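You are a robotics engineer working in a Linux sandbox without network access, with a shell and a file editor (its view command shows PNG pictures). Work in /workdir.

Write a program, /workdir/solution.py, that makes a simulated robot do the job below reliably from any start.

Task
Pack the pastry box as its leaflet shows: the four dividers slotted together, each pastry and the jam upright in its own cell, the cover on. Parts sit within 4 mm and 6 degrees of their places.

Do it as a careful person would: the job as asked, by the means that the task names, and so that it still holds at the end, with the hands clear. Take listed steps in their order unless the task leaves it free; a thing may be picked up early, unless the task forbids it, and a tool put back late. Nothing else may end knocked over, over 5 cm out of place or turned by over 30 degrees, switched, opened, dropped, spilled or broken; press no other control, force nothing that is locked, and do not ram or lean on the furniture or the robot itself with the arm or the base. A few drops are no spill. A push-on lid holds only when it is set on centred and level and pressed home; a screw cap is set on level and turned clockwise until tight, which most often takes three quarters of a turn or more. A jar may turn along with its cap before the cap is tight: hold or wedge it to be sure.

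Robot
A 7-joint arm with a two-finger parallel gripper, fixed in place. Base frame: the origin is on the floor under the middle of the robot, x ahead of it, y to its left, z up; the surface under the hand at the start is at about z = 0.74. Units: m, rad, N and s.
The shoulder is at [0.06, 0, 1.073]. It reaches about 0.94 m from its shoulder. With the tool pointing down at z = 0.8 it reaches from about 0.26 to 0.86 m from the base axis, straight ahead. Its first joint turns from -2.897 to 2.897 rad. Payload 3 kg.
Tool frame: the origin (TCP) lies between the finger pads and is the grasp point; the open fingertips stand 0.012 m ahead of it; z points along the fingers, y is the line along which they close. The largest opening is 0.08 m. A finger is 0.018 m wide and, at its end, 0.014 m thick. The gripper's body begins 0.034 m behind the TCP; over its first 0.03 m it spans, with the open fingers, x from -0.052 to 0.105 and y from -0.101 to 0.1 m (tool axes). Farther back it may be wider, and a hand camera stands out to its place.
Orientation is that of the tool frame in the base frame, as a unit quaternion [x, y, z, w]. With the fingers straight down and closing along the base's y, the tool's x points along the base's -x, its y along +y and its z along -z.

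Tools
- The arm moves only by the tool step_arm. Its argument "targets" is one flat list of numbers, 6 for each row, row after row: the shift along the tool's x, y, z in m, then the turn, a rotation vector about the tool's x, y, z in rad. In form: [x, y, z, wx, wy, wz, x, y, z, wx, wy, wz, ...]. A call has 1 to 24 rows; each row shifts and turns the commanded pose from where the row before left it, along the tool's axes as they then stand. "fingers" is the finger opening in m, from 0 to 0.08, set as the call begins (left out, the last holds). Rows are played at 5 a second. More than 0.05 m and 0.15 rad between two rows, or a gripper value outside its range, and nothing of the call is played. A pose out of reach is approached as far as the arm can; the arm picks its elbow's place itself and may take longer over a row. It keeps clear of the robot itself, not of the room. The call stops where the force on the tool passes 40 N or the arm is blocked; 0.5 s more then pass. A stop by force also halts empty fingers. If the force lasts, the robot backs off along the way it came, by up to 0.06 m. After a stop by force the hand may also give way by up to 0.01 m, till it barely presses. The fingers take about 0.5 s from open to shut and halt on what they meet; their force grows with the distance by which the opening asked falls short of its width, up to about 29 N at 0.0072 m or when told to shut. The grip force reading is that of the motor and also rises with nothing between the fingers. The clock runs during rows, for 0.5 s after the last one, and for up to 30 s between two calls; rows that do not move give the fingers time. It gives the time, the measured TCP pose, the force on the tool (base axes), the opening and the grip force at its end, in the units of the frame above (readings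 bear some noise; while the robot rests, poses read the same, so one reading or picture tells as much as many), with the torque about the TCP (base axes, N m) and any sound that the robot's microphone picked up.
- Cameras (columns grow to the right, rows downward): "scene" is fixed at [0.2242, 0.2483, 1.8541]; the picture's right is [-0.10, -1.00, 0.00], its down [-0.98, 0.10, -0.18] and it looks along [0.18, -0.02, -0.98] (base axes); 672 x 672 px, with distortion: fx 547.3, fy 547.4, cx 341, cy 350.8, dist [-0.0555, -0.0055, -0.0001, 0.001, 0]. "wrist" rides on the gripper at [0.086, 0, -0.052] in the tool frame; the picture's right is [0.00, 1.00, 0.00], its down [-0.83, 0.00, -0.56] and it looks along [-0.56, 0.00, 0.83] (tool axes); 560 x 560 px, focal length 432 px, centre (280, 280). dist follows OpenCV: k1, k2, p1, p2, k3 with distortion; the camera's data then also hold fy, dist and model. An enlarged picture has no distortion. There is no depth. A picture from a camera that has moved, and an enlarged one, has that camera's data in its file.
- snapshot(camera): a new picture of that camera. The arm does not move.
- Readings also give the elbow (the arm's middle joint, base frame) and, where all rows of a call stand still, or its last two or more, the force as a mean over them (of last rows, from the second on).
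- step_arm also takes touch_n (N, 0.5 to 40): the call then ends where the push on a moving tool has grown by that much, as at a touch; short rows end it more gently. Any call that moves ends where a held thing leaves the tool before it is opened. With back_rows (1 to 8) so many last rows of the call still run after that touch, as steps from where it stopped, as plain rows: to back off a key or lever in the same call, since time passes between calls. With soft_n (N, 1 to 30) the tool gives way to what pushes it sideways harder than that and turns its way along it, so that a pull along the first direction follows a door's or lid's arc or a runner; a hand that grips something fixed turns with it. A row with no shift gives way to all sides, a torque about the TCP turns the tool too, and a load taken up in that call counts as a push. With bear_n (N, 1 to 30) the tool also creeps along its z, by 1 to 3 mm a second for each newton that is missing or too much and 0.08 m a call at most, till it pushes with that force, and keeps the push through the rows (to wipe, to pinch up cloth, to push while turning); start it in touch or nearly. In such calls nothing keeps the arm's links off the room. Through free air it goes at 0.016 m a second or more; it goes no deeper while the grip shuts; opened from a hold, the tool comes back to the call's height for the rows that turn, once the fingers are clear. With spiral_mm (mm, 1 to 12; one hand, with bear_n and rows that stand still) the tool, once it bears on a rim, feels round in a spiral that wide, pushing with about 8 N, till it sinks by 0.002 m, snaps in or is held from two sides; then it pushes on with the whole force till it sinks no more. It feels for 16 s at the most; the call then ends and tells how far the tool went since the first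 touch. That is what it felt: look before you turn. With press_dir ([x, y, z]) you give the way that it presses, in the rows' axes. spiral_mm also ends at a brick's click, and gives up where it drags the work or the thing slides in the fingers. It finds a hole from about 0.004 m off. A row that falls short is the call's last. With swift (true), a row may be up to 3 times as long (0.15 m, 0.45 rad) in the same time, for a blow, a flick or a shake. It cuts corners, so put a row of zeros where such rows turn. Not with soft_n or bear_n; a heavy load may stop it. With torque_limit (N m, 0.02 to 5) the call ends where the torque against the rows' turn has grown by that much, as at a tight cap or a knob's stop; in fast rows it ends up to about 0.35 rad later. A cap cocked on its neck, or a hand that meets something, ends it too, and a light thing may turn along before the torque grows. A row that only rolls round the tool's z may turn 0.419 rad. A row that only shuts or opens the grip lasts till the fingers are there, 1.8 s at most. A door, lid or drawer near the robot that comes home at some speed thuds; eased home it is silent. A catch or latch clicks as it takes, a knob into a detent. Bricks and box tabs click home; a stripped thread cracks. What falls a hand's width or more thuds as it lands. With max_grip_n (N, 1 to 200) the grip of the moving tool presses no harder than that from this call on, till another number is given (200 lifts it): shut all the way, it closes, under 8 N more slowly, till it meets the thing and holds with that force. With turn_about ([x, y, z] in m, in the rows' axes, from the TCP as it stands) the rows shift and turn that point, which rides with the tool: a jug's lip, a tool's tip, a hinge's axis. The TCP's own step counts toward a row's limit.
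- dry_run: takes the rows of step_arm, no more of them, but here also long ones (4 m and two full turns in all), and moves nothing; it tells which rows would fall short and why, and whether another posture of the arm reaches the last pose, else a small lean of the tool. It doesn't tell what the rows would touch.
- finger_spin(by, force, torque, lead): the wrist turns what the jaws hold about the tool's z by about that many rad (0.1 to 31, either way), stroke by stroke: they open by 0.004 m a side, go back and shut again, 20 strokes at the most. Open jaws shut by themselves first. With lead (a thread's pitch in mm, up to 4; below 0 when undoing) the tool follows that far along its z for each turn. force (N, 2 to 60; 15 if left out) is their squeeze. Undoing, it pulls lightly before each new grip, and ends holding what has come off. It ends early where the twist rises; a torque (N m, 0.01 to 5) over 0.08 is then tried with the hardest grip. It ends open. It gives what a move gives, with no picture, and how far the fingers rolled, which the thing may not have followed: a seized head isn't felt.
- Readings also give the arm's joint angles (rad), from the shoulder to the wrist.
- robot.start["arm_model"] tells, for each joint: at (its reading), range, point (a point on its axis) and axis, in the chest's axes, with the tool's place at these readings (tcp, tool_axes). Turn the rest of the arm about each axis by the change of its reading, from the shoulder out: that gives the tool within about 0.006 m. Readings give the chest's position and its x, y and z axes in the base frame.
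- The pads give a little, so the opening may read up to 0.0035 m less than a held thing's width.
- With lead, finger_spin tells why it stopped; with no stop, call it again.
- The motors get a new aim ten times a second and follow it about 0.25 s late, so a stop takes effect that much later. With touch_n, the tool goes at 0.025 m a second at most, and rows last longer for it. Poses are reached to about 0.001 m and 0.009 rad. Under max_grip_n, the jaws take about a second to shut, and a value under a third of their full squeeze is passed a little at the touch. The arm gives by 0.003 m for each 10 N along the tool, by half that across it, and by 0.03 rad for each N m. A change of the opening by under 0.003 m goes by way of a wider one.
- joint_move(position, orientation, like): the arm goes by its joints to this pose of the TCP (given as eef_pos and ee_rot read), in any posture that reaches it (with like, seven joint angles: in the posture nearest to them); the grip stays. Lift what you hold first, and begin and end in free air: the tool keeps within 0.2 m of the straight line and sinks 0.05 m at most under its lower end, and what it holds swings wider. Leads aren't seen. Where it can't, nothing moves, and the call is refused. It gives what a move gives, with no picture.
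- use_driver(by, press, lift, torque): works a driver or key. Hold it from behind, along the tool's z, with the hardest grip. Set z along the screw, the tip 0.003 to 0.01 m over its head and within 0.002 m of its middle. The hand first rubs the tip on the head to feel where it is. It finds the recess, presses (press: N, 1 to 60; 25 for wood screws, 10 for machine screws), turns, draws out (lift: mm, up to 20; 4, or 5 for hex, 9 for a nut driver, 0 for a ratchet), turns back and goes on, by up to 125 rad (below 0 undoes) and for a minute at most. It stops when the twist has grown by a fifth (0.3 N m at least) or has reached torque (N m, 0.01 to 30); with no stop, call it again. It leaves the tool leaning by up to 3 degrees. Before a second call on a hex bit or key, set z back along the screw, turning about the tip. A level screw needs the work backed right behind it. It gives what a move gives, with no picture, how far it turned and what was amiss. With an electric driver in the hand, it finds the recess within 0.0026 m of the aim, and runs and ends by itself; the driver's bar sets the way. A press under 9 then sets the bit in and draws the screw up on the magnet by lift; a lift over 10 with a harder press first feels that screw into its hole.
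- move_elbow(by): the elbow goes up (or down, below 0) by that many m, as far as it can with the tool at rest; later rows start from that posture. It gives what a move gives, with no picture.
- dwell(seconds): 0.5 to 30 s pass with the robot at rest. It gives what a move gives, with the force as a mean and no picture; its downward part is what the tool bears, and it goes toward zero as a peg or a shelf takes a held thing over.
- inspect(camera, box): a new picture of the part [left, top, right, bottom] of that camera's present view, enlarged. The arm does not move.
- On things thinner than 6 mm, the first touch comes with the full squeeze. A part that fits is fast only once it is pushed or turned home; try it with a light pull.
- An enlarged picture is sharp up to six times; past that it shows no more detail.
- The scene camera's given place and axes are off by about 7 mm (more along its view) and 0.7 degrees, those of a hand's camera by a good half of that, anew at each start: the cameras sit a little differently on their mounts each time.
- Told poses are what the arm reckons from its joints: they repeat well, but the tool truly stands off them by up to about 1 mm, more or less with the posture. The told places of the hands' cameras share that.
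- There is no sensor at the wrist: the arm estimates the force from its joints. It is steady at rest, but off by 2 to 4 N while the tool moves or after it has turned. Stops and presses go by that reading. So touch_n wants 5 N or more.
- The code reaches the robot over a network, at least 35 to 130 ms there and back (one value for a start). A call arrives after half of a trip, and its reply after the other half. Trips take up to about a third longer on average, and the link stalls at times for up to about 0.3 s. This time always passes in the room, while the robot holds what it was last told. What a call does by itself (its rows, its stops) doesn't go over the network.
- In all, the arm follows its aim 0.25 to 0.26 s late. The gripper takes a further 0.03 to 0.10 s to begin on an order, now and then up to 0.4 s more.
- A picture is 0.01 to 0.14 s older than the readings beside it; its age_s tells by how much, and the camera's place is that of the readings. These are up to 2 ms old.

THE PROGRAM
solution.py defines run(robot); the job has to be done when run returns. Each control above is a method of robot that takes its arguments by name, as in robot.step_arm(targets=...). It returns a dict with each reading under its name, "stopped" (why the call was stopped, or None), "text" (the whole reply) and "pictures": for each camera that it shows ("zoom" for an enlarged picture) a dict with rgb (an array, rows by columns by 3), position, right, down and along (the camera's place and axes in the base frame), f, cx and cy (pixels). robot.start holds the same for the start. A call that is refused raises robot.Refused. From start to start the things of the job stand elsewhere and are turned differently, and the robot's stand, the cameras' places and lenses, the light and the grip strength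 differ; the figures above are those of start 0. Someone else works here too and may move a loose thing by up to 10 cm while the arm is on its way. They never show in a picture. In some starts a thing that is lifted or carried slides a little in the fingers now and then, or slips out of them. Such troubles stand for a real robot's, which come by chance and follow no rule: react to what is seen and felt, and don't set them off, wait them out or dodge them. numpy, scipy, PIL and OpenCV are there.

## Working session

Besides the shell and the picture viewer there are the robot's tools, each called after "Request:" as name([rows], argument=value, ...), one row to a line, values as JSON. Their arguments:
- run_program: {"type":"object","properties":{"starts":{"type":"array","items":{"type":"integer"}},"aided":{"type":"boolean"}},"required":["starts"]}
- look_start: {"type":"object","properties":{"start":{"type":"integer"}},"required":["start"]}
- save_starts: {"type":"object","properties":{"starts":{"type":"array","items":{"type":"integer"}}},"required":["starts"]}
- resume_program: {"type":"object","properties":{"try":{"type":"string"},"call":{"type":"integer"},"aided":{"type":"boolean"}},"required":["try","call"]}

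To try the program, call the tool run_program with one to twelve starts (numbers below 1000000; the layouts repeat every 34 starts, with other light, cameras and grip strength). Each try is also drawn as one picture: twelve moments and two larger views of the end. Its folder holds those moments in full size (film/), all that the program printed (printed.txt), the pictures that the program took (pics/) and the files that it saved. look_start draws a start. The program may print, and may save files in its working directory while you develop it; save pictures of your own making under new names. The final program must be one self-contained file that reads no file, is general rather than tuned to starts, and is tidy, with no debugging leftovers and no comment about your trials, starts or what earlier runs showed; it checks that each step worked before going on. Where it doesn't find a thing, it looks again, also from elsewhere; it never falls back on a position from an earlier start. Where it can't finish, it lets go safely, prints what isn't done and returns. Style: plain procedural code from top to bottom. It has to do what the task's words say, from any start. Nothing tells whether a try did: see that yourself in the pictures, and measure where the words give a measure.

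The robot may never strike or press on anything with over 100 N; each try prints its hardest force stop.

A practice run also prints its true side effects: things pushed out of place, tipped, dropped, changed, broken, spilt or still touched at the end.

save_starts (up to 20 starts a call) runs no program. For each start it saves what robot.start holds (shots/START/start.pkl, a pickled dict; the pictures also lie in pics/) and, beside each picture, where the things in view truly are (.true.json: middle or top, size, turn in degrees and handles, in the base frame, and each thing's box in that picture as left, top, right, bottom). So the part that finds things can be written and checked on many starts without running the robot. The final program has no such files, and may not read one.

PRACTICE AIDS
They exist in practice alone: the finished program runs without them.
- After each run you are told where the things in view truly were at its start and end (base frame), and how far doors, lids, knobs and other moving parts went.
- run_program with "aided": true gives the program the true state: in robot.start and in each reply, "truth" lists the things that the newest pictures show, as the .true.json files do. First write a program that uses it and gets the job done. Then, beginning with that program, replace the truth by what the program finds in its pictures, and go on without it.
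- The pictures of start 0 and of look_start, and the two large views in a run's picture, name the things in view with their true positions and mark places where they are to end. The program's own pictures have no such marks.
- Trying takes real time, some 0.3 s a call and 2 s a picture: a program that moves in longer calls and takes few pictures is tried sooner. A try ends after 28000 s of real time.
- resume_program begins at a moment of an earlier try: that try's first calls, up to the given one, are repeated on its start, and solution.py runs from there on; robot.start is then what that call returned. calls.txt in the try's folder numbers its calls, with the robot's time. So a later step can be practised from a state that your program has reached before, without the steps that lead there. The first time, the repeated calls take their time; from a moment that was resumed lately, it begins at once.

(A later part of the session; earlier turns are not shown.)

```bash
cd /workdir && cat src/p5_room.py src/p6_plans.py src/p7_motion.py
```

```text
# ---------------------------------------------------------------- room for the hand, and reach

SHOULDER = np.array([0.06, 0, 1.073])
HAND = np.array([(0, 0, -66, 33, 106, 36), (-26, 0, -68, 31, 34, 38),
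                 (66, 0, -68, 43, 36, 38), (0, 0, -180, 62, 62, 80)]) * MM
SPINS = (-1.97, 3.54)


def downward(heading):
    """The tool's axes with the fingers down and the camera looking toward this heading."""
    return np.c_[-level(heading), level(heading + np.pi / 2), -Z]


def separation(a, blocks_a, b, blocks_b):
    """A lower bound on the distance between two sets of blocks; below zero they overlap."""
    own, other = a[:3, :3].T, b[:3, :3].T
    axes = unit(np.vstack([own, other, np.cross(own[:, None], other).reshape(9, 3) + 1e-9])).T
    between = (apply(a, blocks_a[:, :3]) @ axes)[:, None] - apply(b, blocks_b[:, :3]) @ axes
    extent = (blocks_a[:, 3:] @ np.abs(own @ axes))[:, None] + blocks_b[:, 3:] @ np.abs(other @ axes)
    return (np.abs(between) - extent).max(2).min()


def room_of(job, frame, blocks, without=()):
    """How far these blocks stay from the known things."""
    room = 0.1
    for thing in job.things:
        shape = MODELS[thing.kind]
        if spread(frame, thing.pose) < 1.5 * shape.size + 0.25 and not any(thing is t for t in without):
            room = min(room, separation(frame, blocks, thing.pose, shape.blocks))
    return room


def wrist_of(tool):
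    """Where the forearm ends, from the shoulder, and the direction to there from the tool's axis."""
    ahead = tool[:3, 2]
    joint = tool[:3, 3] - 0.207 * ahead - SHOULDER
    inward = -unit(joint * (1, 1, 0))
    inward = unit(inward - (inward @ ahead) * ahead)
    return joint + 0.088 * inward, inward


def room_for_hand(job, tool, gap, without=()):
    wrist = np.r_[apply(inverse(tool), SHOULDER + wrist_of(tool)[0]), 0.045, 0.045, 0.045]
    blocks = np.vstack([HAND, finger_blocks(gap), wrist])
    return min(corners(tool, blocks)[:, 2].min() - job.table, room_of(job, tool, blocks, without))


def posture(tool):
    """A tool pose as bearing, radius and height about the shoulder, spin of the wrist, and lean."""
    arm = tool[:3, 3] - SHOULDER
    lean = swing(-Z, tool[:3, 2])
    heading = bearing(-(lean.T @ tool[:3, 0]))
    spin = wrap(heading - bearing(arm) - np.mean(SPINS)) + np.mean(SPINS)
    return np.r_[bearing(arm), np.hypot(*arm[:2]), tool[2, 3], spin, turn(-bearing(arm) * Z) @ turn_of(lean)]


def tool_at(stance):
    side, radius, height, spin = stance[:4]
    return pose(SHOULDER * (1, 1, 0) + radius * level(side) + height * Z,
                turn(turn(side * Z) @ stance[4:]) @ downward(side + spin))


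def strain(tool):
    """Zero well within the arm's reach, one at its limit, more beyond it."""
    ahead, (wrist, inward) = tool[:3, 2], wrist_of(tool)
    span = np.linalg.norm(wrist)
    elbow = np.arccos(np.clip((0.393 ** 2 + span ** 2 - 0.327 ** 2) / (2 * 0.393 * span), -1, 1))
    forearm = turn(elbow * unit(np.cross(Z, wrist))) @ unit(wrist)
    bend = np.arctan2(-forearm @ inward, forearm @ ahead)
    spin = np.arctan2(np.cross(tool[:3, 0], inward) @ ahead, tool[:3, 0] @ inward)
    spin = abs(wrap(spin - np.mean(SPINS))) - np.ptp(SPINS) / 2
    return max(0, 1 + (span - 0.712) / 0.03, 1 + (0.27 - span) / 0.03, 1 + spin / 0.2, 1 - bend / 0.3)
# ---------------------------------------------------------------- choosing grips

# For each kind: directions across which it can be held (degrees), its width there, the height
# that the fingertips come down to, and how much worse that hold is than the best.
ALL_ROUND = range(0, 180, 15)
HOLDS = {"long divider": [([90], 3, -5, 0), ([90], 3, -1, 0.6)],
         "short divider": [([90], 3, -5, 0), ([90], 3, -1, 0.6)],
         "cover": [([90], 5, 55, 0), ([90], 5, 62, 0.5)],
         "croissant": [([90], 37, 16, 0), ([90], 37, 10, 0), ([70, 110], 40, 10, 2)],
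         "chocolate roll": [([0], 47, 20, 0), ([0], 47, 13, 0), ([90], 38, 17, 0), ([90], 38, 10, 0),
                            ([70, 110], 46, 10, 2)],
         "swirl": [(ALL_ROUND, 41, 21, 0), (ALL_ROUND, 41, 13, 0), (ALL_ROUND, 41, 6, 0.2)],
         "brioche": [(ALL_ROUND, 18, 27.3, 0), (ALL_ROUND, 41, 10, 0.3), (ALL_ROUND, 41, 5, 0.3)],
         "jam": [(ALL_ROUND, 40, 22, 0), (ALL_ROUND, 40, 32, 0.5), (ALL_ROUND, 40, 12, 0.3)]}
PITCHES = (0, 12, -12, 24, -24, 34, -32, 42, 48)
MOST_DROP = 10 * MM


@functools.cache
def grips_of(kind):
    """The ways to hold a thing, best first: the tool's pose in the thing's frame as the fingers
    close, and once it is held, since a divider then lies flat to the pads."""
    shape, grips = MODELS[kind], []
    slides = [0]
    if kind in DIVIDERS:
        slides = [0, 10, -10] + [s * u for u in range(22, int(shape.size / MM) - 8, 10) for s in (-1, 1)]
    rolls = [0, 7, -7, 14, -14, 21, -21, 27, -27] if shape.period and kind != "cover" else [0]
    for directions, width, tips, worse in HOLDS[kind]:
        for across, flip, slide, pitch, roll in itertools.product(directions, (-90, 90), slides, PITCHES, rolls):
            touch = np.array([slide, 0, tips + 5]) * MM
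            tools = [pose(touch, downward(np.radians(across + flip)) @ turn(np.radians(lean) * X)
                          @ turn(np.radians(pitch) * Y)) @ pose(-7 * MM * Z) for lean in (roll, 0)]
            grips.append(SimpleNamespace(
                pose=tools[0], held=tools[kind in DIVIDERS], width=width * MM, touch=touch,
                true=kind in DIVIDERS or (roll == 0 and worse < 2),
                cost=worse + abs(slide) / 70 + abs(pitch) / (40 if pitch > 0 else 25) + abs(roll) / 12))
    return sorted(grips, key=lambda grip: grip.cost)


def tightness(room):
    """What it costs to work with so little room."""
    return np.inf if room < 0.7 * MM else max(0, 1 - room / (5 * MM)) ** 2 * 2


def is_spoilt(thing, grip):
    """Whether a grip much like this has failed on the thing where it lies now."""
    return any(far < 5 * MM and angle < 0.3 for far, angle in (apart(thing.pose @ grip.pose, tool) for tool in thing.spoilt))


def taking(job, thing, grip, without=()):
    """How to come at the thing for this grip, or None."""
    tool = thing.pose @ grip.pose
    cost = strain(tool)
    if cost > 1:
        return None
    without, best = (thing, *without), None
    for play, narrow in ((16 * MM, 0), (11 * MM, 0.3), (7 * MM, 0.8)):
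        gap = grip.width + play * (0.7 if thing.kind in DIVIDERS else 1)
        room = room_for_hand(job, tool, gap, without)
        if room < 0.7 * MM:
            continue
        above, back = (min(room_for_hand(job, shifted(tool, d * way), gap, without)
                           for d in (0.012, 0.025, 0.045, 0.07)) for way in (Z, -tool[:3, 2]))
        total = cost + narrow + tightness(min(room, above))
        if best is None or total < best.cost:
            best = SimpleNamespace(gap=gap, way=-tool[:3, 2] if back > min(room, above) - MM else Z, cost=total)
        if room > 5 * MM:
            break
    return best if best and best.cost < np.inf else None


def like_poses(kind, goal, grip):
    """The poses at the goal that look alike."""
    if not MODELS[kind].period:
        turns = np.arange(4) * np.pi / 2 - bearing(grip.held[:3, 1])
    else:
        turns = [0] if kind == "cover" else np.arange(0, 6.28, MODELS[kind].period)
    return [goal @ pose(axes=turn(angle * Z)) for angle in turns]


def laying(job, thing, grip, goal, without=()):
    """Where the tool lets go of the thing so that it ends at the goal, or None."""
    gap, without, best = grip.width + 8 * MM, (thing, *without), None
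    for end in like_poses(thing.kind, goal, grip):
        tool = end @ grip.held
        cost = strain(tool)
        if cost > 1:
            continue
        cost += 0.3 * apart(tool, job.tool)[1] if job.held else 0
        drop, most = 0, MOST_DROP if thing.kind in PASTRIES else 0
        least = 1.9 * MM if most else 0.9 * MM
        while drop <= most and (room := room_for_hand(job, shifted(tool, drop * Z), gap, without)) < least:
            drop += 1.1 * least - room
        if drop > most:
            continue
        above = min(room_for_hand(job, shifted(tool, (drop + d) * Z), gap, without) for d in (0.008, 0.025, 0.05))
        cost += drop / (5 * MM) + tightness(above if most else min(above, room))
        if cost < (best.cost if best else np.inf):
            best = SimpleNamespace(end=end, tool=shifted(tool, drop * Z), gap=gap, drop=drop, cost=cost)
    return best


def best_plan(job, things, goal, limit=np.inf):
    """The best way to bring one of the things to the goal in a single move, or None."""
    best = None
    for thing in things:
        for grip in grips_of(thing.kind):
            if grip.cost > limit:
                break
            take = grip.true and not is_spoilt(thing, grip) and taking(job, thing, grip)
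            lay = take and grip.cost + take.cost < limit and laying(job, thing, grip, goal)
            if lay and grip.cost + take.cost + lay.cost < limit:
                limit = grip.cost + take.cost + lay.cost
                best = SimpleNamespace(thing=thing, grip=grip, take=take, lay=lay, cost=limit)
    return best


def places_in_box():
    """What goes where in the box's frame, in the leaflet's order."""
    places = [("long divider", pose((0, s * CELL[1] / 2, FLOOR + 10 * MM))) for s in (1, -1)]
    places += [("short divider", pose((s * CELL[0] / 2, 0, FLOOR + 10 * MM), turn(np.pi / 2 * Z))) for s in (-1, 1)]
    for row, kinds in enumerate(ROWS):
        places += [(kind, pose(CELL * (column - 1, 1 - row, 0) + FLOOR * Z)) for column, kind in enumerate(kinds)]
    return places + [("cover", pose(2 * MM * Z))]
# ---------------------------------------------------------------- moving and looking

WIDE = 0.08
CARRY = 0.055


def measured(job):
    return pose(job.reading["eef_pos"], Rotation.from_quat(job.reading["ee_rot"]).as_matrix())


def between(a, b, share):
    axes = turn(turn_of(a[:3, :3])) @ turn(share * turn_of(a[:3, :3].T @ b[:3, :3]))
    return pose(a[:3, 3] + share * (b[:3, 3] - a[:3, 3]), axes)


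def move(job, path, rest=3, **options):
    """Leads the tool straight from pose to pose; tells whether it got to the last without a stop."""
    rows, at = [], job.tool
    for goal in path:
        far, angle = apart(at, goal)
        for left in range(int(max(far / 0.04, angle / 0.13)) + 1, 0, -1):
            before, at = at, between(at, goal, 1 / left)
            step = inverse(before) @ at
            rows.append(np.r_[step[:3, 3], turn_of(step[:3, :3])])
    rows += [np.zeros(6)] * rest
    for first in range(0, len(rows), 24):
        job.reading = job.robot.step_arm(targets=np.ravel(rows[first:first + 24]).tolist(), **options)
        if job.reading["stopped"]:
            break
    far, angle = apart(at, measured(job))
    arrived = not job.reading["stopped"] and far < 3 * MM and angle < 0.03
    job.tool = between(at, measured(job), 0.5 if arrived else 1)
    if job.held:
        job.held.pose = measured(job) @ job.hold
        if job.reading["stopped"] and job.reading["finger_force"] < 2:
            job.reading = job.robot.step_arm(targets=[0.0] * 36)
        if job.reading["finger_gap"] < 0.45 * job.gap:
            lose(job, job.held)
            job.held = None
    return arrived


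def set_fingers(job, gap, force=200):
    """Opens or shuts the fingers and waits until they have come to rest."""
    job.gap = min(gap, WIDE)
    move(job, [], 3, fingers=float(job.gap), max_grip_n=force)
    for _ in range(4):
        before = job.reading["finger_gap"]
        if abs(before - job.gap) < MM or job.held:
            break
        move(job, [], 1)
        if abs(job.reading["finger_gap"] - before) < 0.4 * MM:
            break
    job.gap = job.reading["finger_gap"]


def room_on_way(job, tool):
    """How far the hand and its load stay from the known things and from any low unknown one."""
    room, lowest = room_for_hand(job, tool, job.gap, [job.held]), corners(tool, finger_blocks(job.gap))[:, 2].min()
    if job.held:
        load = tool @ job.hold, MODELS[job.held.kind].blocks
        room, lowest = min(room, room_of(job, *load, [job.held])), min(lowest, corners(*load)[:, 2].min())
    return min(room, lowest - job.table - 0.04) if strain(tool) < 1.4 else -1


def route(job, goal):
    """The way to a pose: round about the shoulder, and higher or farther in where that is needed."""
    start, end = posture(job.tool), posture(goal)
    enough = min(0.02, room_on_way(job, job.tool), room_on_way(job, goal)) - 3 * MM
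    best, most = None, -np.inf
    for rise, radius in ((0, 1), (0, 0.6), (0, 0.5), (0.02, 1), (0.04, 0.7), (0.04, 0.55), (0.04, 0.45),
                         (0.09, 0.6), (0.15, 0.45), (0.3, 0.45)):
        stances = [start, start.copy(), end.copy(), end]
        for via in stances[1:3]:
            via[4:] *= 1 if via[1] < radius else 0.5
            via[1:3] = min(via[1], radius), max(start[2], end[2]) + rise
        path = []
        for a, b in zip(stances, stances[1:]):
            count = int(np.linalg.norm((b - a) * (a[1], 1, 1, 0.3, 0.3, 0.3, 0.3)) / 0.033 + 0.97)
            path += [tool_at(a + (b - a) * (i + 1) / count) for i in range(count)]
        path = path[:-1] + [goal]
        room = min(room_on_way(job, tool) for tool in path)
        if room > most:
            best, most = path, room
        if room >= enough:
            break
    return best


def mend_posture(job):
    """Brings the elbow back above the arm where it has wandered to the side."""
    if abs(job.reading["joint angles"][2]) > 0.45:
        side, _, _, spin = posture(job.tool)[:4]
        try:
            if room_on_way(job, job.tool) > 0.07:
                job.robot.joint_move(position=job.reading["eef_pos"], orientation=job.reading["ee_rot"],
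                                     like=[float(side), 0, 0, 2.2, 0, 0.8, float(-spin)])
            else:
                job.robot.move_elbow(by=0.3)
        except job.robot.Refused:
            pass
        move(job, [])


def travel(job, goal):
    """Goes to a pose through free air; tells whether it got there, with its load if it had one."""
    load = job.held
    for _ in range(2):
        arrived = move(job, route(job, goal))
        if job.held is not load:
            return False
        if not arrived and apart(job.tool, goal)[0] > 3 * MM:
            side, radius, height, spin = posture(job.tool)[:4]
            move(job, route(job, tool_at(np.r_[side, np.clip(radius, 0.45, 0.6), max(height, job.table + 0.2), spin, 0, 0, 0])))
        mend_posture(job)
        if apart(job.tool, goal)[0] < 3 * MM and apart(job.tool, goal)[1] < 0.05:
            return job.held is load
    return False


def look(job):
    picture = job.robot.snapshot(camera="wrist")["pictures"]["wrist"]
    return new_view(picture, job.reading["eef_pos"], job.reading["finger_gap"])


def viewpoint(target, spin, pitch, distance):
    """The tool pose from which the camera has this point in the middle of its picture."""
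    axes = downward(bearing(target - SHOULDER) + spin) @ turn(pitch * Y)
    return pose(target - axes @ (distance * MOUNT[:3, 2] + MOUNT[:3, 3]), axes)


def can_look(job, tool, target):
    camera = (tool @ MOUNT)[:3, 3]
    return (strain(tool) < 0.8 and room_on_way(job, tool) > 0.025
            and not any(behind(thing.pose, MODELS[thing.kind].blocks, target[None], camera)[0]
                        for thing in job.things if thing.kind == "leaflet"))


def overlook(job, place, distance=0.3, count=1, spin=None):
    """Views of a place on the counter from above, each from another side."""
    target, views = np.r_[place[:2], job.table + 0.02], []
    for _ in range(count):
        wish = posture(job.tool)[3] if spin is None or views else spin
        options = []
        for turned, pitch, extra in itertools.product(np.arange(-1.6, 3.3, 0.4), (0.6, 0.35, 0.1), (0, 0.08)):
            tool = viewpoint(target, turned, pitch, distance + extra)
            again = max([0] + [np.pi - apart(tool, view.tool)[1] for view in views])
            options.append((0.4 * abs(turned - wish) + 2 * abs(pitch - 0.4) + 10 * extra + 1.2 * again, tool))
        tool = next((tool for _, tool in sorted(options, key=lambda option: option[0])
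                     if can_look(job, tool, target)), None)
        if tool is not None and travel(job, tool):
            views.append(look(job))
    return views
```

```bash
cd /workdir && cat src/p8_scene.py src/p9_job.py
```

```text
# ---------------------------------------------------------------- keeping track of the things

def survey(job, sides):
    """Views of the counter from high above, at these bearings."""
    views = []
    for side in sides:
        spot = SHOULDER * (1, 1, 0) + 0.62 * level(side) + job.table * Z
        if travel(job, viewpoint(spot, 3.1, 0.65, 0.52)):
            views.append(look(job))
    return views


def survey_counter(job, width=1.0):
    sides = job.side + np.arange(-width, width + 0.1, 0.5)
    set_fingers(job, WIDE)
    return survey(job, sides[::-1] if posture(job.tool)[0] > job.side else sides)


def look_round_box(job, box):
    """Views of the box from all sides and at several slants."""
    views, target = [], box.pose[:3, 3] + 0.01 * Z
    for spin, pitch, distance in ((3, 0, 0.3), (3, 0.45, 0.26), (2.2, 0.1, 0.21), (1.5, 0.3, 0.32),
                                  (0.3, -0.1, 0.3), (0, 0.5, 0.26), (-0.6, 0.1, 0.21), (-1.3, 0, 0.3)):
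        tool = viewpoint(target, spin, pitch, distance)
        if can_look(job, tool, target) and travel(job, tool):
            views.append(look(job))
    return views


def get_bearings(job):
    """Finds the box, calibrates the camera on it, and then finds all the other things."""
    move(job, [shifted(job.tool, (job.table + 0.4 - job.tool[2, 3]) * Z)])
    for width in (1.0, 1.5, 2.0):
        views = survey_counter(job, width)
        middle = SHOULDER + 0.5 / width * level(job.side)
        job.things, job.neutral = [], np.median([view.usual[1] for view in views])
        discover(job, views, middle, 0.7 * width ** 0.5, ("leaflet", "box", "cover"))
        box = known(job, "box")
        if box is None or (missing(job, "leaflet") and width < 2):
            continue
        close = look_round_box(job, box)
        job.things = [box]
        if calibrate(job, box, close + views) >= 5:
            job.doubt = MM
            read_heading(job, box, close)
            discover(job, views, middle, 0.7 * width ** 0.5, LARGE + PASTRIES)
            return
        job.mount, job.table = MOUNT, TABLE
    raise RuntimeError("the box was not found")


def carry_contents(job):
    for thing in job.things:
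        if thing.packed is not None:
            thing.pose = known(job, "box").pose @ thing.packed


def lose(job, thing):
    """Notes that a thing is no longer where it was."""
    forget(job, thing)
    job.lost.append(thing)
    if thing.kind == "box":
        job.contents = [other for other in job.things if other.packed is not None]
        job.things = [other for other in job.things if other.packed is None]


def refit(job, thing, views, reach=4 * MM):
    """Fits a known thing anew. True if it is seen there, False if it is gone, None if that can't be told."""
    before = thing.pose
    fit(job, thing, views, reach)
    if thing.match < 0.5 or thing.seen < 0.08:
        thing.pose = before
        return False if thing.seen > 0.5 and thing.match < 0.4 else None
    if thing.kind == "box":
        carry_contents(job)
    return True


def refresh(job, views, around, reach=0.2):
    """Fits the loose things near a place anew, and loses those that are gone."""
    for thing in sorted(job.things, key=lambda thing: -MODELS[thing.kind].size):
        if (thing is not job.held and thing.packed is None and thing.kind != "leaflet"
                and spread(thing.pose, around) < reach + MODELS[thing.kind].size
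                and refit(job, thing, views) is False):
            lose(job, thing)


def search_at(job, place, kinds, count):
    """Looks for the missing things of these kinds around a place."""
    views = overlook(job, place, 0.34, count)
    refresh(job, views, pose(place))
    kinds = list(kinds) + [thing.kind for thing in job.lost]
    if set(kinds) & set(DIVIDERS) and known(job, "rack") and spread(known(job, "rack").pose, pose(place)) < 0.08:
        rack = known(job, "rack")
        forget(job, rack)
        discover(job, views, place, 0.2, ["rack"])
        job.things += [rack] * missing(job, "rack")
    take_stock(job, views, place, 0.25, kinds)


def take_stock(job, views, middle, reach, kinds):
    """Adds what the views show of the missing things, the box first, and fallen things last."""
    if missing(job, "box"):
        discover(job, views, middle, reach, ["box"])
        if missing(job, "box"):
            return
        old = next(thing for thing in job.lost if thing.kind == "box")
        if known(job, "box").pose[:3, 0] @ old.pose[:3, 0] < 0:
            known(job, "box").pose = known(job, "box").pose @ pose(axes=turn(np.pi * Z))
        job.things += job.contents
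        carry_contents(job)
    for fallen in (False, True):
        discover(job, views, middle, reach, [kind for kind in COUNTS if kind in kinds], fallen)
    job.lost = [thing for thing in job.lost if missing(job, thing.kind)]


def find_missing(job, kind):
    """Looks where things were last seen, then at the rack, then all over the counter."""
    def wanted():
        return [other for other in ("box", kind) if missing(job, other)] + [thing.kind for thing in job.lost]

    if not job.held and wanted():
        set_fingers(job, WIDE)
    for thing in list(job.lost):
        if missing(job, thing.kind):
            search_at(job, thing.pose[:3, 3], [thing.kind], 2)
    if kind in DIVIDERS and missing(job, kind) and known(job, "rack"):
        search_at(job, known(job, "rack").pose[:3, 3], DIVIDERS, 2)
    if wanted() and not job.held:
        take_stock(job, survey_counter(job), SHOULDER + 0.5 * level(job.side), 0.7, wanted())
    job.lost = [thing for thing in job.lost if thing.kind == "box" and missing(job, "box")]
# ---------------------------------------------------------------- taking and laying

HOVER = 0.07
GENTLE = 6
IN_PADS = np.eye(6)[[0, 2, 4]]


def misfit(thing, goal):
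    """How far a thing is from a goal, as a share of the 4 mm and 6 degrees that are allowed."""
    local, period = inverse(goal) @ thing.pose, MODELS[thing.kind].period
    twist = abs(wrap(bearing(local[:3, 0]), period)) if period else 0
    angle = np.hypot(twist, np.arccos(np.clip(local[2, 2], -1, 1)))
    return max(np.linalg.norm(local[:3, 3]) / (4 * MM), angle / np.radians(6))


def holding(job):
    """The grip that the fingers really have on their load."""
    return SimpleNamespace(held=inverse(job.hold), width=job.gap)


def in_pads(kind, hold):
    """Where a thing sits in the tool's frame once the pads have closed on it."""
    if kind in PASTRIES:
        return hold
    axes = swing(hold[:3, 1], np.sign(hold[1, 1]) * Y) @ hold[:3, :3]
    return pose(axes @ hold[:3, :3].T @ hold[:3, 3], axes) @ pose(-(hold[:3, 1] @ hold[:3, 3]) * Y)


def approach(job, plan, views):
    """Comes to hover over the planned grip, looking at the thing until its place is sure."""
    thing, grip, take = plan.thing, plan.grip, plan.take
    for _ in range(3):
        aim = thing.pose
        if not travel(job, shifted(aim @ grip.pose, HOVER * take.way)):
            return None
        views = views + [look(job)]
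        there = refit(job, thing, views[-1:], 6 * MM)
        if there is False or (there is None and not refit(job, thing, views, 6 * MM)):
            lose(job, thing)
            return None
        if thing.kind in DIVIDERS:
            refit(job, thing, views, 2 * MM)
        for other in job.things:
            if other.kind in ("pan", "cover") and other is not thing and spread(other.pose, aim) < 0.25:
                refit(job, other, views, 2 * MM)
        take = taking(job, thing, grip)
        far, angle = apart(aim, thing.pose)
        if take is None or (far < 3 * MM and angle < 0.1):
            break
    return take


def pick_up(job, plan, views):
    """Takes the thing and lifts it; tells whether the fingers hold it."""
    thing, grip = plan.thing, plan.grip
    take = approach(job, plan, views)
    if take is None:
        return False
    tool = thing.pose @ grip.pose
    move(job, [shifted(tool, HOVER * take.way)], 0, fingers=float(take.gap))
    set_fingers(job, take.gap)
    move(job, [tool], touch_n=GENTLE)
    if apart(job.tool, tool)[0] < 3 * MM:
        set_fingers(job, 0, GENTLE if thing.kind in PASTRIES else 200)
        if max(1.2 * MM, grip.width - 5 * MM) < job.gap < grip.width + (5 if thing.kind in PASTRIES else 1) * MM:
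            if thing.kind in PASTRIES:
                refit(job, thing, [look(job)], 6 * MM)
            job.held, thing.packed = thing, None
            job.hold = in_pads(thing.kind, inverse(measured(job)) @ thing.pose)
            low = corners(measured(job) @ job.hold, MODELS[thing.kind].blocks)[:, 2].min()
            move(job, [shifted(job.tool, (job.table + CARRY - low) * Z)], 1)
            return job.held is not None
        set_fingers(job, take.gap)
    thing.spoilt.append(tool)
    move(job, [shifted(job.tool, HOVER * take.way)])
    return False


def check_hold(job, view):
    """Sees whether the load has slid between the pads, and notes where it sits now."""
    thing, tool = job.held, measured(job)
    thing.pose = before = tool @ job.hold
    still = fit(job, thing, [view], 0, FREE[:0]).match
    fit(job, thing, [view], 8 * MM, IN_PADS @ np.kron(np.eye(2), tool[:3, :3].T), tool[:3, 3])
    if thing.kind in PASTRIES and thing.match > max(0.5, still + 0.1):
        job.hold = inverse(tool) @ thing.pose
    else:
        thing.pose = before


def hover_over(job, goal_of):
    """Carries the load to above its goal and lines it up there; gives the way to lay it, or None."""
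    thing, lay = job.held, None
    for _ in range(4):
        last, lay = lay, laying(job, thing, holding(job), goal_of())
        if lay is None:
            return None
        if last and apart(last.tool, lay.tool)[0] < 3 * MM and apart(last.tool, lay.tool)[1] < 0.05:
            break
        low = corners(lay.tool @ job.hold, MODELS[thing.kind].blocks)[:, 2].min()
        if not travel(job, shifted(lay.tool, (job.table + CARRY - low) * Z)):
            return None
        view = look(job)
        check_hold(job, view)
        box = known(job, "box")
        if thing.kind != "cover" and spread(box.pose, lay.end) < 0.1 and not refit(job, box, [view], 5 * MM):
            if not refit(job, box, overlook(job, box.pose[:3, 3])):
                lose(job, box)
                find_missing(job, "box")
                if missing(job, "box"):
                    raise RuntimeError("the box was lost from sight")
            lay = None
        if job.held is None:
            return None
    return lay


def lower(job, lay):
    """Lowers the load onto its seat; tells whether it got there."""
    kind = job.held.kind
    move(job, [shifted(lay.tool, (job.tool[2, 3] - lay.tool[2, 3]) * Z)], 1)
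    for along, across in [(0, 0)] if kind in PASTRIES else [(0, 0), (1, 0), (-1, 0), (0, 1), (0, -1), (2, 0), (-2, 0)]:
        tool = shifted(lay.tool, lay.end[:3, :3] @ (along, across, 0) * 1.2 * MM)
        if along or across:
            move(job, [shifted(job.tool, 5 * MM * Z), shifted(tool, (job.tool[2, 3] + 5 * MM - tool[2, 3]) * Z)], 1)
        move(job, [shifted(tool, (0 if kind in PASTRIES else -1.5 * MM) * Z)], touch_n=GENTLE)
        if job.held is None:
            return False
        if job.tool[2, 3] - tool[2, 3] < 6 * MM:
            if kind not in PASTRIES:
                move(job, [shifted(job.tool, (tool[2, 3] - job.tool[2, 3]) * Z)], 1)
            return job.held is not None
    move(job, [shifted(job.tool, 0.04 * Z)])
    return False


def let_go(job, gap):
    """Opens the fingers and rises clear of what they held."""
    thing, job.held = job.held, None
    set_fingers(job, gap)
    move(job, [shifted(job.tool, HOVER * Z)], 3)
    return thing


def lay_down(job, goal_of):
    """Brings the load to its goal and sees where it has come to rest; tells whether it let go there."""
    for _ in range(3):
        lay = job.held and hover_over(job, goal_of)
        if not lay:
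            return False
        if lower(job, lay):
            thing = let_go(job, lay.gap)
            thing.pose = shifted(thing.pose, (lay.end[2, 3] - thing.pose[2, 3]) * Z)
            thing.pose = pose(thing.pose[:3, 3], swing(thing.pose[:3, :3] @ lay.end[2, :3], Z) @ thing.pose[:3, :3])
            check_laid(job, thing)
            return True
    return False


def check_laid(job, thing):
    """Sees where a thing has come to rest."""
    box = known(job, "box")
    views = [look(job)] if thing.kind in PASTRIES else []
    if not (views and refit(job, thing, views, 7 * MM)):
        set_fingers(job, WIDE)
        views = overlook(job, thing.pose[:3, 3], 0.28)
        if not refit(job, thing, views, 7 * MM):
            lose(job, thing)
            return
    if spread(box.pose, thing.pose) < 0.095:
        if thing.kind != "cover":
            refit(job, box, views, 2 * MM)
        thing.packed = inverse(box.pose) @ thing.pose


# ---------------------------------------------------------------- the job

def free_spots(job, thing):
    """Places on the counter, among the known things and well within reach, with the most room first."""
    hull = cv2.convexHull(np.float32([other.pose[:2, 3] for other in job.things]))
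    size = MODELS[thing.kind].size
    pad, spots = np.array([(0, 0, 0.02, 0.9 * size, 0.9 * size, 0.02)]), []
    for side, radius in itertools.product(job.side + np.arange(-1.2, 1.2, 0.05), np.arange(0.38, 0.75, 0.03)):
        spot = SHOULDER * (1, 1, 0) + radius * level(side)
        if cv2.pointPolygonTest(hull, tuple(spot[:2]), True) > -0.01:
            spot = pose(spot + ground(job, spot) * Z)
            room = room_of(job, spot, pad, [thing])
            if room > 8 * MM and ground(job, spot[:3, 3]) < job.table + 1.5 * MM:
                spots.append((0.1 * spread(spot, thing.pose) - min(room, 0.04), spot))
    return [spot for _, spot in sorted(spots, key=lambda spot: spot[0])[:12]]


def parking(job, thing, grip, goal):
    """A free place where the thing can be laid from this grip, and from where it can go to the goal."""
    start, spoilt, found = thing.pose, thing.spoilt, None
    for spot, angle in itertools.product(free_spots(job, thing), np.arange(0, 6.28, np.pi / 6)):
        end = spot @ pose(axes=turn((bearing(start[:3, 0]) + angle) * Z)) @ MODELS[thing.kind].rests[0]
        thing.pose, thing.spoilt = end, []
        lay = laying(job, thing, grip, end)
        if lay and lay.cost < 1.5 and (goal is None or best_plan(job, [thing], goal, limit=2.5)):
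            found = end
            break
    thing.pose, thing.spoilt = start, spoilt
    return found


def side_step(job, things, goal):
    """A plan that sets one of the things down where it can be gripped better, or clears its neighbour away."""
    for thing in things:
        for plan in takings(job, thing):
            plan.spot = parking(job, thing, plan.grip, goal)
            if plan.spot is not None:
                return plan
    for thing in things:
        for other in sorted(job.things, key=lambda other: spread(other.pose, thing.pose)):
            if (other.kind in PASTRIES + DIVIDERS and other is not thing and other.packed is None
                    and spread(other.pose, thing.pose) < 0.12 and takings(job, thing, [other])):
                for plan in takings(job, other):
                    plan.spot = parking(job, other, plan.grip, None)
                    if plan.spot is not None:
                        return plan
    return None


def takings(job, thing, without=()):
    """The few best ways to take a thing, whatever comes after."""
    plans = []
    for grip in grips_of(thing.kind):
        take = None if is_spoilt(thing, grip) else taking(job, thing, grip, without)
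        if take:
            plans.append(SimpleNamespace(thing=thing, grip=grip, take=take, cost=grip.cost + take.cost))
        if len(plans) > 30:
            break
    return sorted(plans, key=lambda plan: plan.cost)[:4]


def put_away(job):
    """Sets the load down on a free place."""
    thing = job.held
    spot = parking(job, thing, holding(job), None)
    if (spot is None or not lay_down(job, lambda: spot)) and job.held:
        raise RuntimeError(f"no place was found to set the {thing.kind} down")


def at_home(job, thing):
    """The place in the box that a thing of its kind is in or near, or None."""
    box = known(job, "box")
    return next((i for i, (kind, place) in enumerate(places_in_box())
                 if kind == thing.kind and spread(thing.pose, box.pose @ place) < 0.018), None)


def fill(job, index):
    """One move toward filling this place in the box."""
    kind, place = places_in_box()[index]

    def goal():
        return known(job, "box").pose @ place

    def plan_move():
        things = [thing for thing in job.things if thing.kind == kind]
        things = ([thing for thing in things if at_home(job, thing) == index]
                  or [thing for thing in things if at_home(job, thing) is None])
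        plan = best_plan(job, things, goal())
        if plan:
            plan.spot = None
        return plan or side_step(job, things, goal())

    if job.lost or missing(job, kind):
        find_missing(job, kind)
    if missing(job, "box"):
        raise RuntimeError("the box was lost from sight")
    plan = plan_move()
    if plan is None:
        for thing in job.things:
            thing.spoilt = []
        return
    set_fingers(job, WIDE)
    views = overlook(job, plan.thing.pose[:3, 3], spin=posture(plan.thing.pose @ plan.grip.pose)[3])
    refresh(job, views, plan.thing.pose)
    plan = None if job.lost else plan_move()
    if plan and pick_up(job, plan, views):
        if not lay_down(job, goal if plan.spot is None else lambda: plan.spot) and job.held:
            put_away(job)


def is_filled(job, index, tries):
    kind, place = places_in_box()[index]
    box = known(job, "box")
    return box and any(thing.kind == kind and misfit(thing, box.pose @ place) < 0.75 + 0.1 * tries
                       for thing in job.things)


def run(robot):
    scene = robot.start["pictures"]["scene"]
    aim = scene["position"] + np.array(scene["along"]) * (TABLE - scene["position"][2]) / scene["along"][2]
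    job = SimpleNamespace(robot=robot, reading=robot.start, gap=robot.start["finger_gap"], held=None, hold=None,
                          things=[], lost=[], contents=[], mistakes=[], side=bearing(aim - SHOULDER),
                          mount=MOUNT, doubt=4 * MM, table=TABLE, neutral=0.0)
    job.tool = measured(job)
    places, index = places_in_box(), 0
    try:
        get_bearings(job)
        for index, (kind, _) in enumerate(places):
            for tries in itertools.count():
                if is_filled(job, index, min(tries, 4)):
                    break
                if tries == 10:
                    raise RuntimeError(f"the {kind} did not get into its place")
                fill(job, index)
        print("The box is packed.")
    except (RuntimeError, robot.Refused) as trouble:
        print(f"Stopped: {trouble}. Not done:", ", ".join(kind for kind, _ in places[index:]))
```

```bash
cd /workdir; cat dev/hook.py dev/build.py dev/sum.py dev/ed.py; ls dev runs | head -120
```

```text
# ======== debug hook (development only) ========
import pickle, time, traceback, os
_NAMES={'pastry box':'box','box cover':'cover','pastry pan':'pan','leaflet':'leaflet','long divider':'long divider','short divider':'short divider','mini chocolate roll':'chocolate roll','mini cinnamon swirl':'swirl','mini croissant':'croissant','mini brioche':'brioche','mini jam pot':'jam'}
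_D=SimpleNamespace(log=[],out=None,truth=[],job=None,t=0,n=0,depth=0,t0=time.time(),prev=[],fresh=None)
def _say(*a):
    _D.out.write('%3d %4.0f '%(_D.n,_D.t)+'  '*_D.depth+' '.join(str(x) for x in a)+'\n'); _D.out.flush()
def _r(v,k=1): return '['+' '.join('%.*f'%(k,x) for x in np.ravel(v))+']'
def _centre(t):
    h={'box':12.3,'cover':39,'pan':12.5,'chocolate roll':15.5,'swirl':15,'croissant':16,'brioche':19.5,'jam':21}.get(t.kind,0)
    return apply(t.pose,h*MM*Z) if t.kind!='leaflet' else t.pose[:3,3]+unit(t.pose[:3,1]*(1,1,0))*.0965
def _err(t):
    T=[u for u in _D.truth or [] if _NAMES.get(u['name'])==t.kind]
    if not T: return ''
    c=_centre(t); u=min(T,key=lambda u:np.linalg.norm(c-u['centre'])); per=MODELS[t.kind].period
    if t.kind in('box','cover'): per=2*np.pi
    e=(c-u['centre'])*1000
    if t.kind=='leaflet': e[2]=0
    return 'err'+_r(e,0)+(' %.0fdeg'%np.degrees(wrap(bearing(t.pose[:3,0])-np.radians(u['yaw']),per)) if per else '')+(' tilt%d'%u['tilt'] if u['tilt']%180 else '')
def _th(t): return '%s@%s m%.2f s%.2f %s'%(t.kind[:5],_r(t.pose[:3,3]*1000,0),t.match,t.seen,_err(t))
class _Proxy:
    def __init__(s,robot):
        s._r=robot; s.start=robot.start; s.Refused=robot.Refused; _D.log.append(('start',{},s._slim(robot.start)))
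    def _slim(s,r):
        r=dict(r); r['pictures']={k:dict(p,rgb=cv2.imencode('.png',p['rgb'])[1]) for k,p in r.get('pictures',{}).items()}; return r
    def __getattr__(s,name):
        def call(**k):
            r=getattr(s._r,name)(**k); _D.n+=1; _D.t=r.get('t',_D.t); _D.log.append((name,k,s._slim(r)))
            if r.get('stopped'): _say('STOP',r['stopped'][:70],_r(r.get('eef_pos',[]),4),_r(r.get('wrist_force',[])),r.get('finger_gap'))
            if 'out of reach' in r.get('text','') and name!='move_elbow': _say('OUT',[l[:150] for l in r['text'].split('\n') if 'out of reach' in l],r['joint angles'])
            snd=[l for l in r.get('text','').split('\n') if 'sound' in l or 'heard' in l or 'thud' in l]
            if snd: _say('SOUND',snd)
            if r.get('truth'):
                _D.truth=r['truth']
                for u in r['truth']:
                    if u['name'] not in _NAMES: continue
                    same=[p for p in _D.prev if p['name']==u['name']]
                    p=min(same,key=lambda p:np.linalg.norm(np.array(p['centre'])-u['centre']),default=None)
                    d=np.linalg.norm(np.array(p['centre'])-u['centre']) if p else 9
                    if d>.0025:
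                        if len(same)>=COUNTS[_NAMES[u['name']]]+(u['name']=='leaflet'):
                            h=_D.job.held if _D.job else None
                            if not(h and h.kind==_NAMES[u['name']]) and (d>.0045 and _D.fresh!=_NAMES[u['name']] or u['name']=='pastry box'): _say('TRUE',u['name'],'now',u['centre'],u['yaw'],u['tilt'],'nearest old %.0f mm'%(d*1000))
                        _D.prev.append(u)
            return r
        return call
def _wrap(name,before=None,after=None,nest=True):
    f=globals()[name]
    def g(*a,**k):
        if a and hasattr(a[0],'things'): _D.job=a[0]
        if before: _say(name,before(*a,**k))
        t=time.time(); _D.depth+=nest
        try: r=f(*a,**k)
        finally: _D.depth-=nest
        if after: _say('=',name,after(r,*a,**k),'(%.0fs)'%(time.time()-t) if time.time()-t>4 else '')
        return r
    globals()[name]=g
def _plan(p): return '%s u%.0f tip%.0f across%.0f lean%.0f spin%.1f r%.2f cost%.1f gap%.0f %s'%(_th(p.thing),p.grip.touch[0]/MM,p.grip.touch[2]/MM-5,np.degrees(bearing(p.grip.pose[:3,1]))%180,np.degrees(np.linalg.norm(posture(p.thing.pose@p.grip.pose)[4:])),posture(p.thing.pose@p.grip.pose)[3],posture(p.thing.pose@p.grip.pose)[1],p.cost,p.take.gap/MM,'' if p.spot is None else 'PARK'+_r(p.spot[:2,3],3))
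def _admit(job,guesses,least,f=admit):
    old=list(job.things); f(job,guesses,least)
    for t in job.things:
        if not any(t is o for o in old): _say('found',_th(t))
admit=_admit
def _refit(job,thing,views,reach=4*MM,f=refit):
    b=thing.pose; r=f(job,thing,views,reach)
    import inspect as _i
    who=_i.stack()[1].function
    if who!='refresh' or r is False or apart(b,thing.pose)[0]>2*MM: _say('refit',who,r,_th(thing),'moved %.1f %.1f'%(apart(b,thing.pose)[0]/MM,np.degrees(apart(b,thing.pose)[1])))
    return r
refit=_refit
def _check_hold(job,view,f=check_hold):
    h=job.hold; r=f(job,view); _say('hold',_th(job.held),'gap %.1f'%(job.reading['finger_gap']/MM),'CHANGED %.1f %.1f'%(apart(h,job.hold)[0]/MM,np.degrees(apart(h,job.hold)[1])) if h is not job.hold else ''); return r
check_hold=_check_hold
def _route(job,goal,f=route):
    p=f(job,goal); room=min(room_on_way(job,t) for t in p)
    if room<0.004: _say('TIGHT route %.1f'%(room/MM))
    return p
route=_route
_wrap('calibrate',None,lambda r,job,box,views:'%d of %d table %.4f mount %s %s'%(r,len(views),job.table,_r((job.mount[:3,3]-MOUNT[:3,3])/MM),_th(box)))
_wrap('get_bearings',None,lambda r,job:'missing %s'%[k for k in COUNTS if missing(job,k)])
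_wrap('fill',lambda job,i:'%d %s ---------- real %.0fs'%(i,places_in_box()[i][0],time.time()-_D.t0))
_wrap('find_missing',lambda job,k:'%s lost %s'%(k,[t.kind for t in job.lost]),lambda r,job,k:[k for k in COUNTS if missing(job,k)])
_wrap('pick_up',lambda job,p,v:_plan(p),lambda r,job,p,v:'%s gap %.1f'%(r,job.reading['finger_gap']/MM))
_wrap('lower',None,lambda r,job,lay:'%s drop %.1f off %s F %s'%(r,lay.drop/MM,_r((measured(job)[:3,3]-lay.tool[:3,3])/MM),_r(job.reading['wrist_force'])),False)
def _mis(job,t):
    b=known(job,'box')
    if not b: return ''
    p=min((p for k,p in places_in_box() if k==t.kind),key=lambda p:misfit(t,b.pose@p)); l=inverse(b.pose@p)@t.pose
    return 'misfit %.2f off %s %.1f'%(misfit(t,b.pose@p),_r(l[:3,3]/MM),np.degrees(wrap(bearing(l[:3,0]),MODELS[t.kind].period or 1e-9)))
_wrap('check_laid',None,lambda r,job,t:'%s %s'%(_th(t),_mis(job,t)))
_f=let_go
def let_go(job,gap):
    _D.fresh=job.held.kind; return _f(job,gap)
_f2=fill
def fill(job,i):
    _D.fresh=None; return _f2(job,i)
_wrap('lose',lambda job,t:_th(t))
_wrap('put_away',lambda job:'held')
_wrap('side_step',None,lambda r,*a:bool(r))
_run=run
def run(robot):
    _D.out=open('debug.txt','w')
    try: _run(_Proxy(robot))
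    except Exception: _say(traceback.format_exc()); print(traceback.format_exc()[-600:])
    finally:
        _say('END real %.0fs'%(time.time()-_D.t0))
        if type(robot).__name__!='Fake': pickle.dump(_D.log,open('calls.pkl','wb'))
import glob,sys
s='\n\n'.join(open(f).read().rstrip('\n')+'\n' for f in sorted(glob.glob('/workdir/src/p*.py')))
if 'debug' in sys.argv: s+=open('/workdir/dev/hook.py').read()
if 'exp' in sys.argv: s+=open('/workdir/dev/xlib.py').read()
for a in sys.argv[1:]:
    if a.endswith('.py'): s+='\n'+open(a).read()
open('/workdir/solution.py','w').write(s); compile(s,'solution.py','exec'); print(len(s.split('\n')),'lines')
import sys,glob,re,pickle,numpy as np
exec(open('/workdir/dev/lab.py').read())
W=int(os.environ.get('W',125)); N=int(os.environ.get('N',14))
def final(d):
    try: L=pickle.load(open(d+'/calls.pkl','rb'))
    except Exception: return ''
    return ''
for d in sorted(sum([glob.glob('/workdir/runs/%s*'%a) for a in sys.argv[1:]],[])):
    if not os.path.exists(d+'/debug.txt'): continue
    T=open(d+'/debug.txt').read().split('\n'); out=[]; fills=0
    for l in T:
        s=re.sub(r'\s+',' ',l).strip(); b=s.split(' ',2)[-1]
        if b.startswith('fill'): fills+=1; continue
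        e=re.search(r'err\[(\S+) (\S+) (\S+)\]',b); big=e and max(abs(float(x)) for x in e.groups())>3
        m=re.search(r'misfit (\S+)',b)
        if (b.startswith(('TRUE','OUT','SOUND','TIGHT','lose','put_away','Trace','File','= side_step False')) or 'Error' in l or (b.startswith('STOP') and 'changed by as much' not in b) or 'CHANGED' in b or 'PARK' in b
            or b.startswith(('= pick_up False','= lower False')) or (b.startswith('found') and big and not b.startswith(('found leaf','found pan'))) or (m and .7<float(m.group(1))<5) or (b.startswith('= check_laid') and big)
            or (b.startswith('= get_bearings') and "['long divider', 'short divider']" not in b) or (b.startswith('= find_missing') and not b.startswith('= find_missing []'))):
            line=s.split(' ')[0]+' '+b[:W]
            if not out or out[-1].split(' ',1)[1]!=line.split(' ',1)[1]: out.append(line)
    print('==',os.path.basename(d),'fills',fills,T[-2][-16:],open(d+'/printed.txt').read().strip()[:60].replace('\n',' '))
    for l in out[:N]: print('  ',l)
    if len(out)>N: print('   ... %d more'%(len(out)-N))
def sub(path,*pairs):
    p='/workdir/'+path; s=open(p).read()
    for a,b in zip(pairs[::2],pairs[1::2]):
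        assert s.count(a)==1,(path,s.count(a),a[:80])
        s=s.replace(a,b)
    open(p,'w').write(s)
def between(path,a,b,new):
    p='/workdir/'+path; s=open(p).read(); i=s.index(a); j=s.index(b,i+1) if b else len(s)
    open(p,'w').write(s[:i]+new+s[j:])
dev:
build.py
cal1.py
e2.py
e3.py
e4.py
e5.py
e6.py
ed.py
explib.py
hook.py
lab.py
mont.py
replay.py
sum.py
t1.py
t10.py
t11.py
t12.py
t13.py
t14.py
t15.py
t16.py
t17.py
t18.py
t19.py
t2.py
t20.py
t21.py
t22.py
t23.py
t24.py
t25.py
t26.py
t3.py
t4.py
t5.py
t6.py
t7.py
t8.py
t9.py
tomo.py
truth.py
vis0.py
x1.py
x2.py
x3.py
x4.py
xlib.py

runs:
002_start1
004_start0
005_start2
006_start9
007_start9
008_start2
009_start12
009_start14
009_start23
009_start24
009_start25
009_start26
010_start9
011_start9
012_start2
012_start5
012_start6
012_start9
013_start6
014_start6
015_start0
015_start1
015_start10
015_start13
015_start16
015_start5
015_start6
015_start9
016_start125
016_start23
016_start57
016_start91
017_start23
017_start57
017_start91
018_start2
018_start36
019_start1
```

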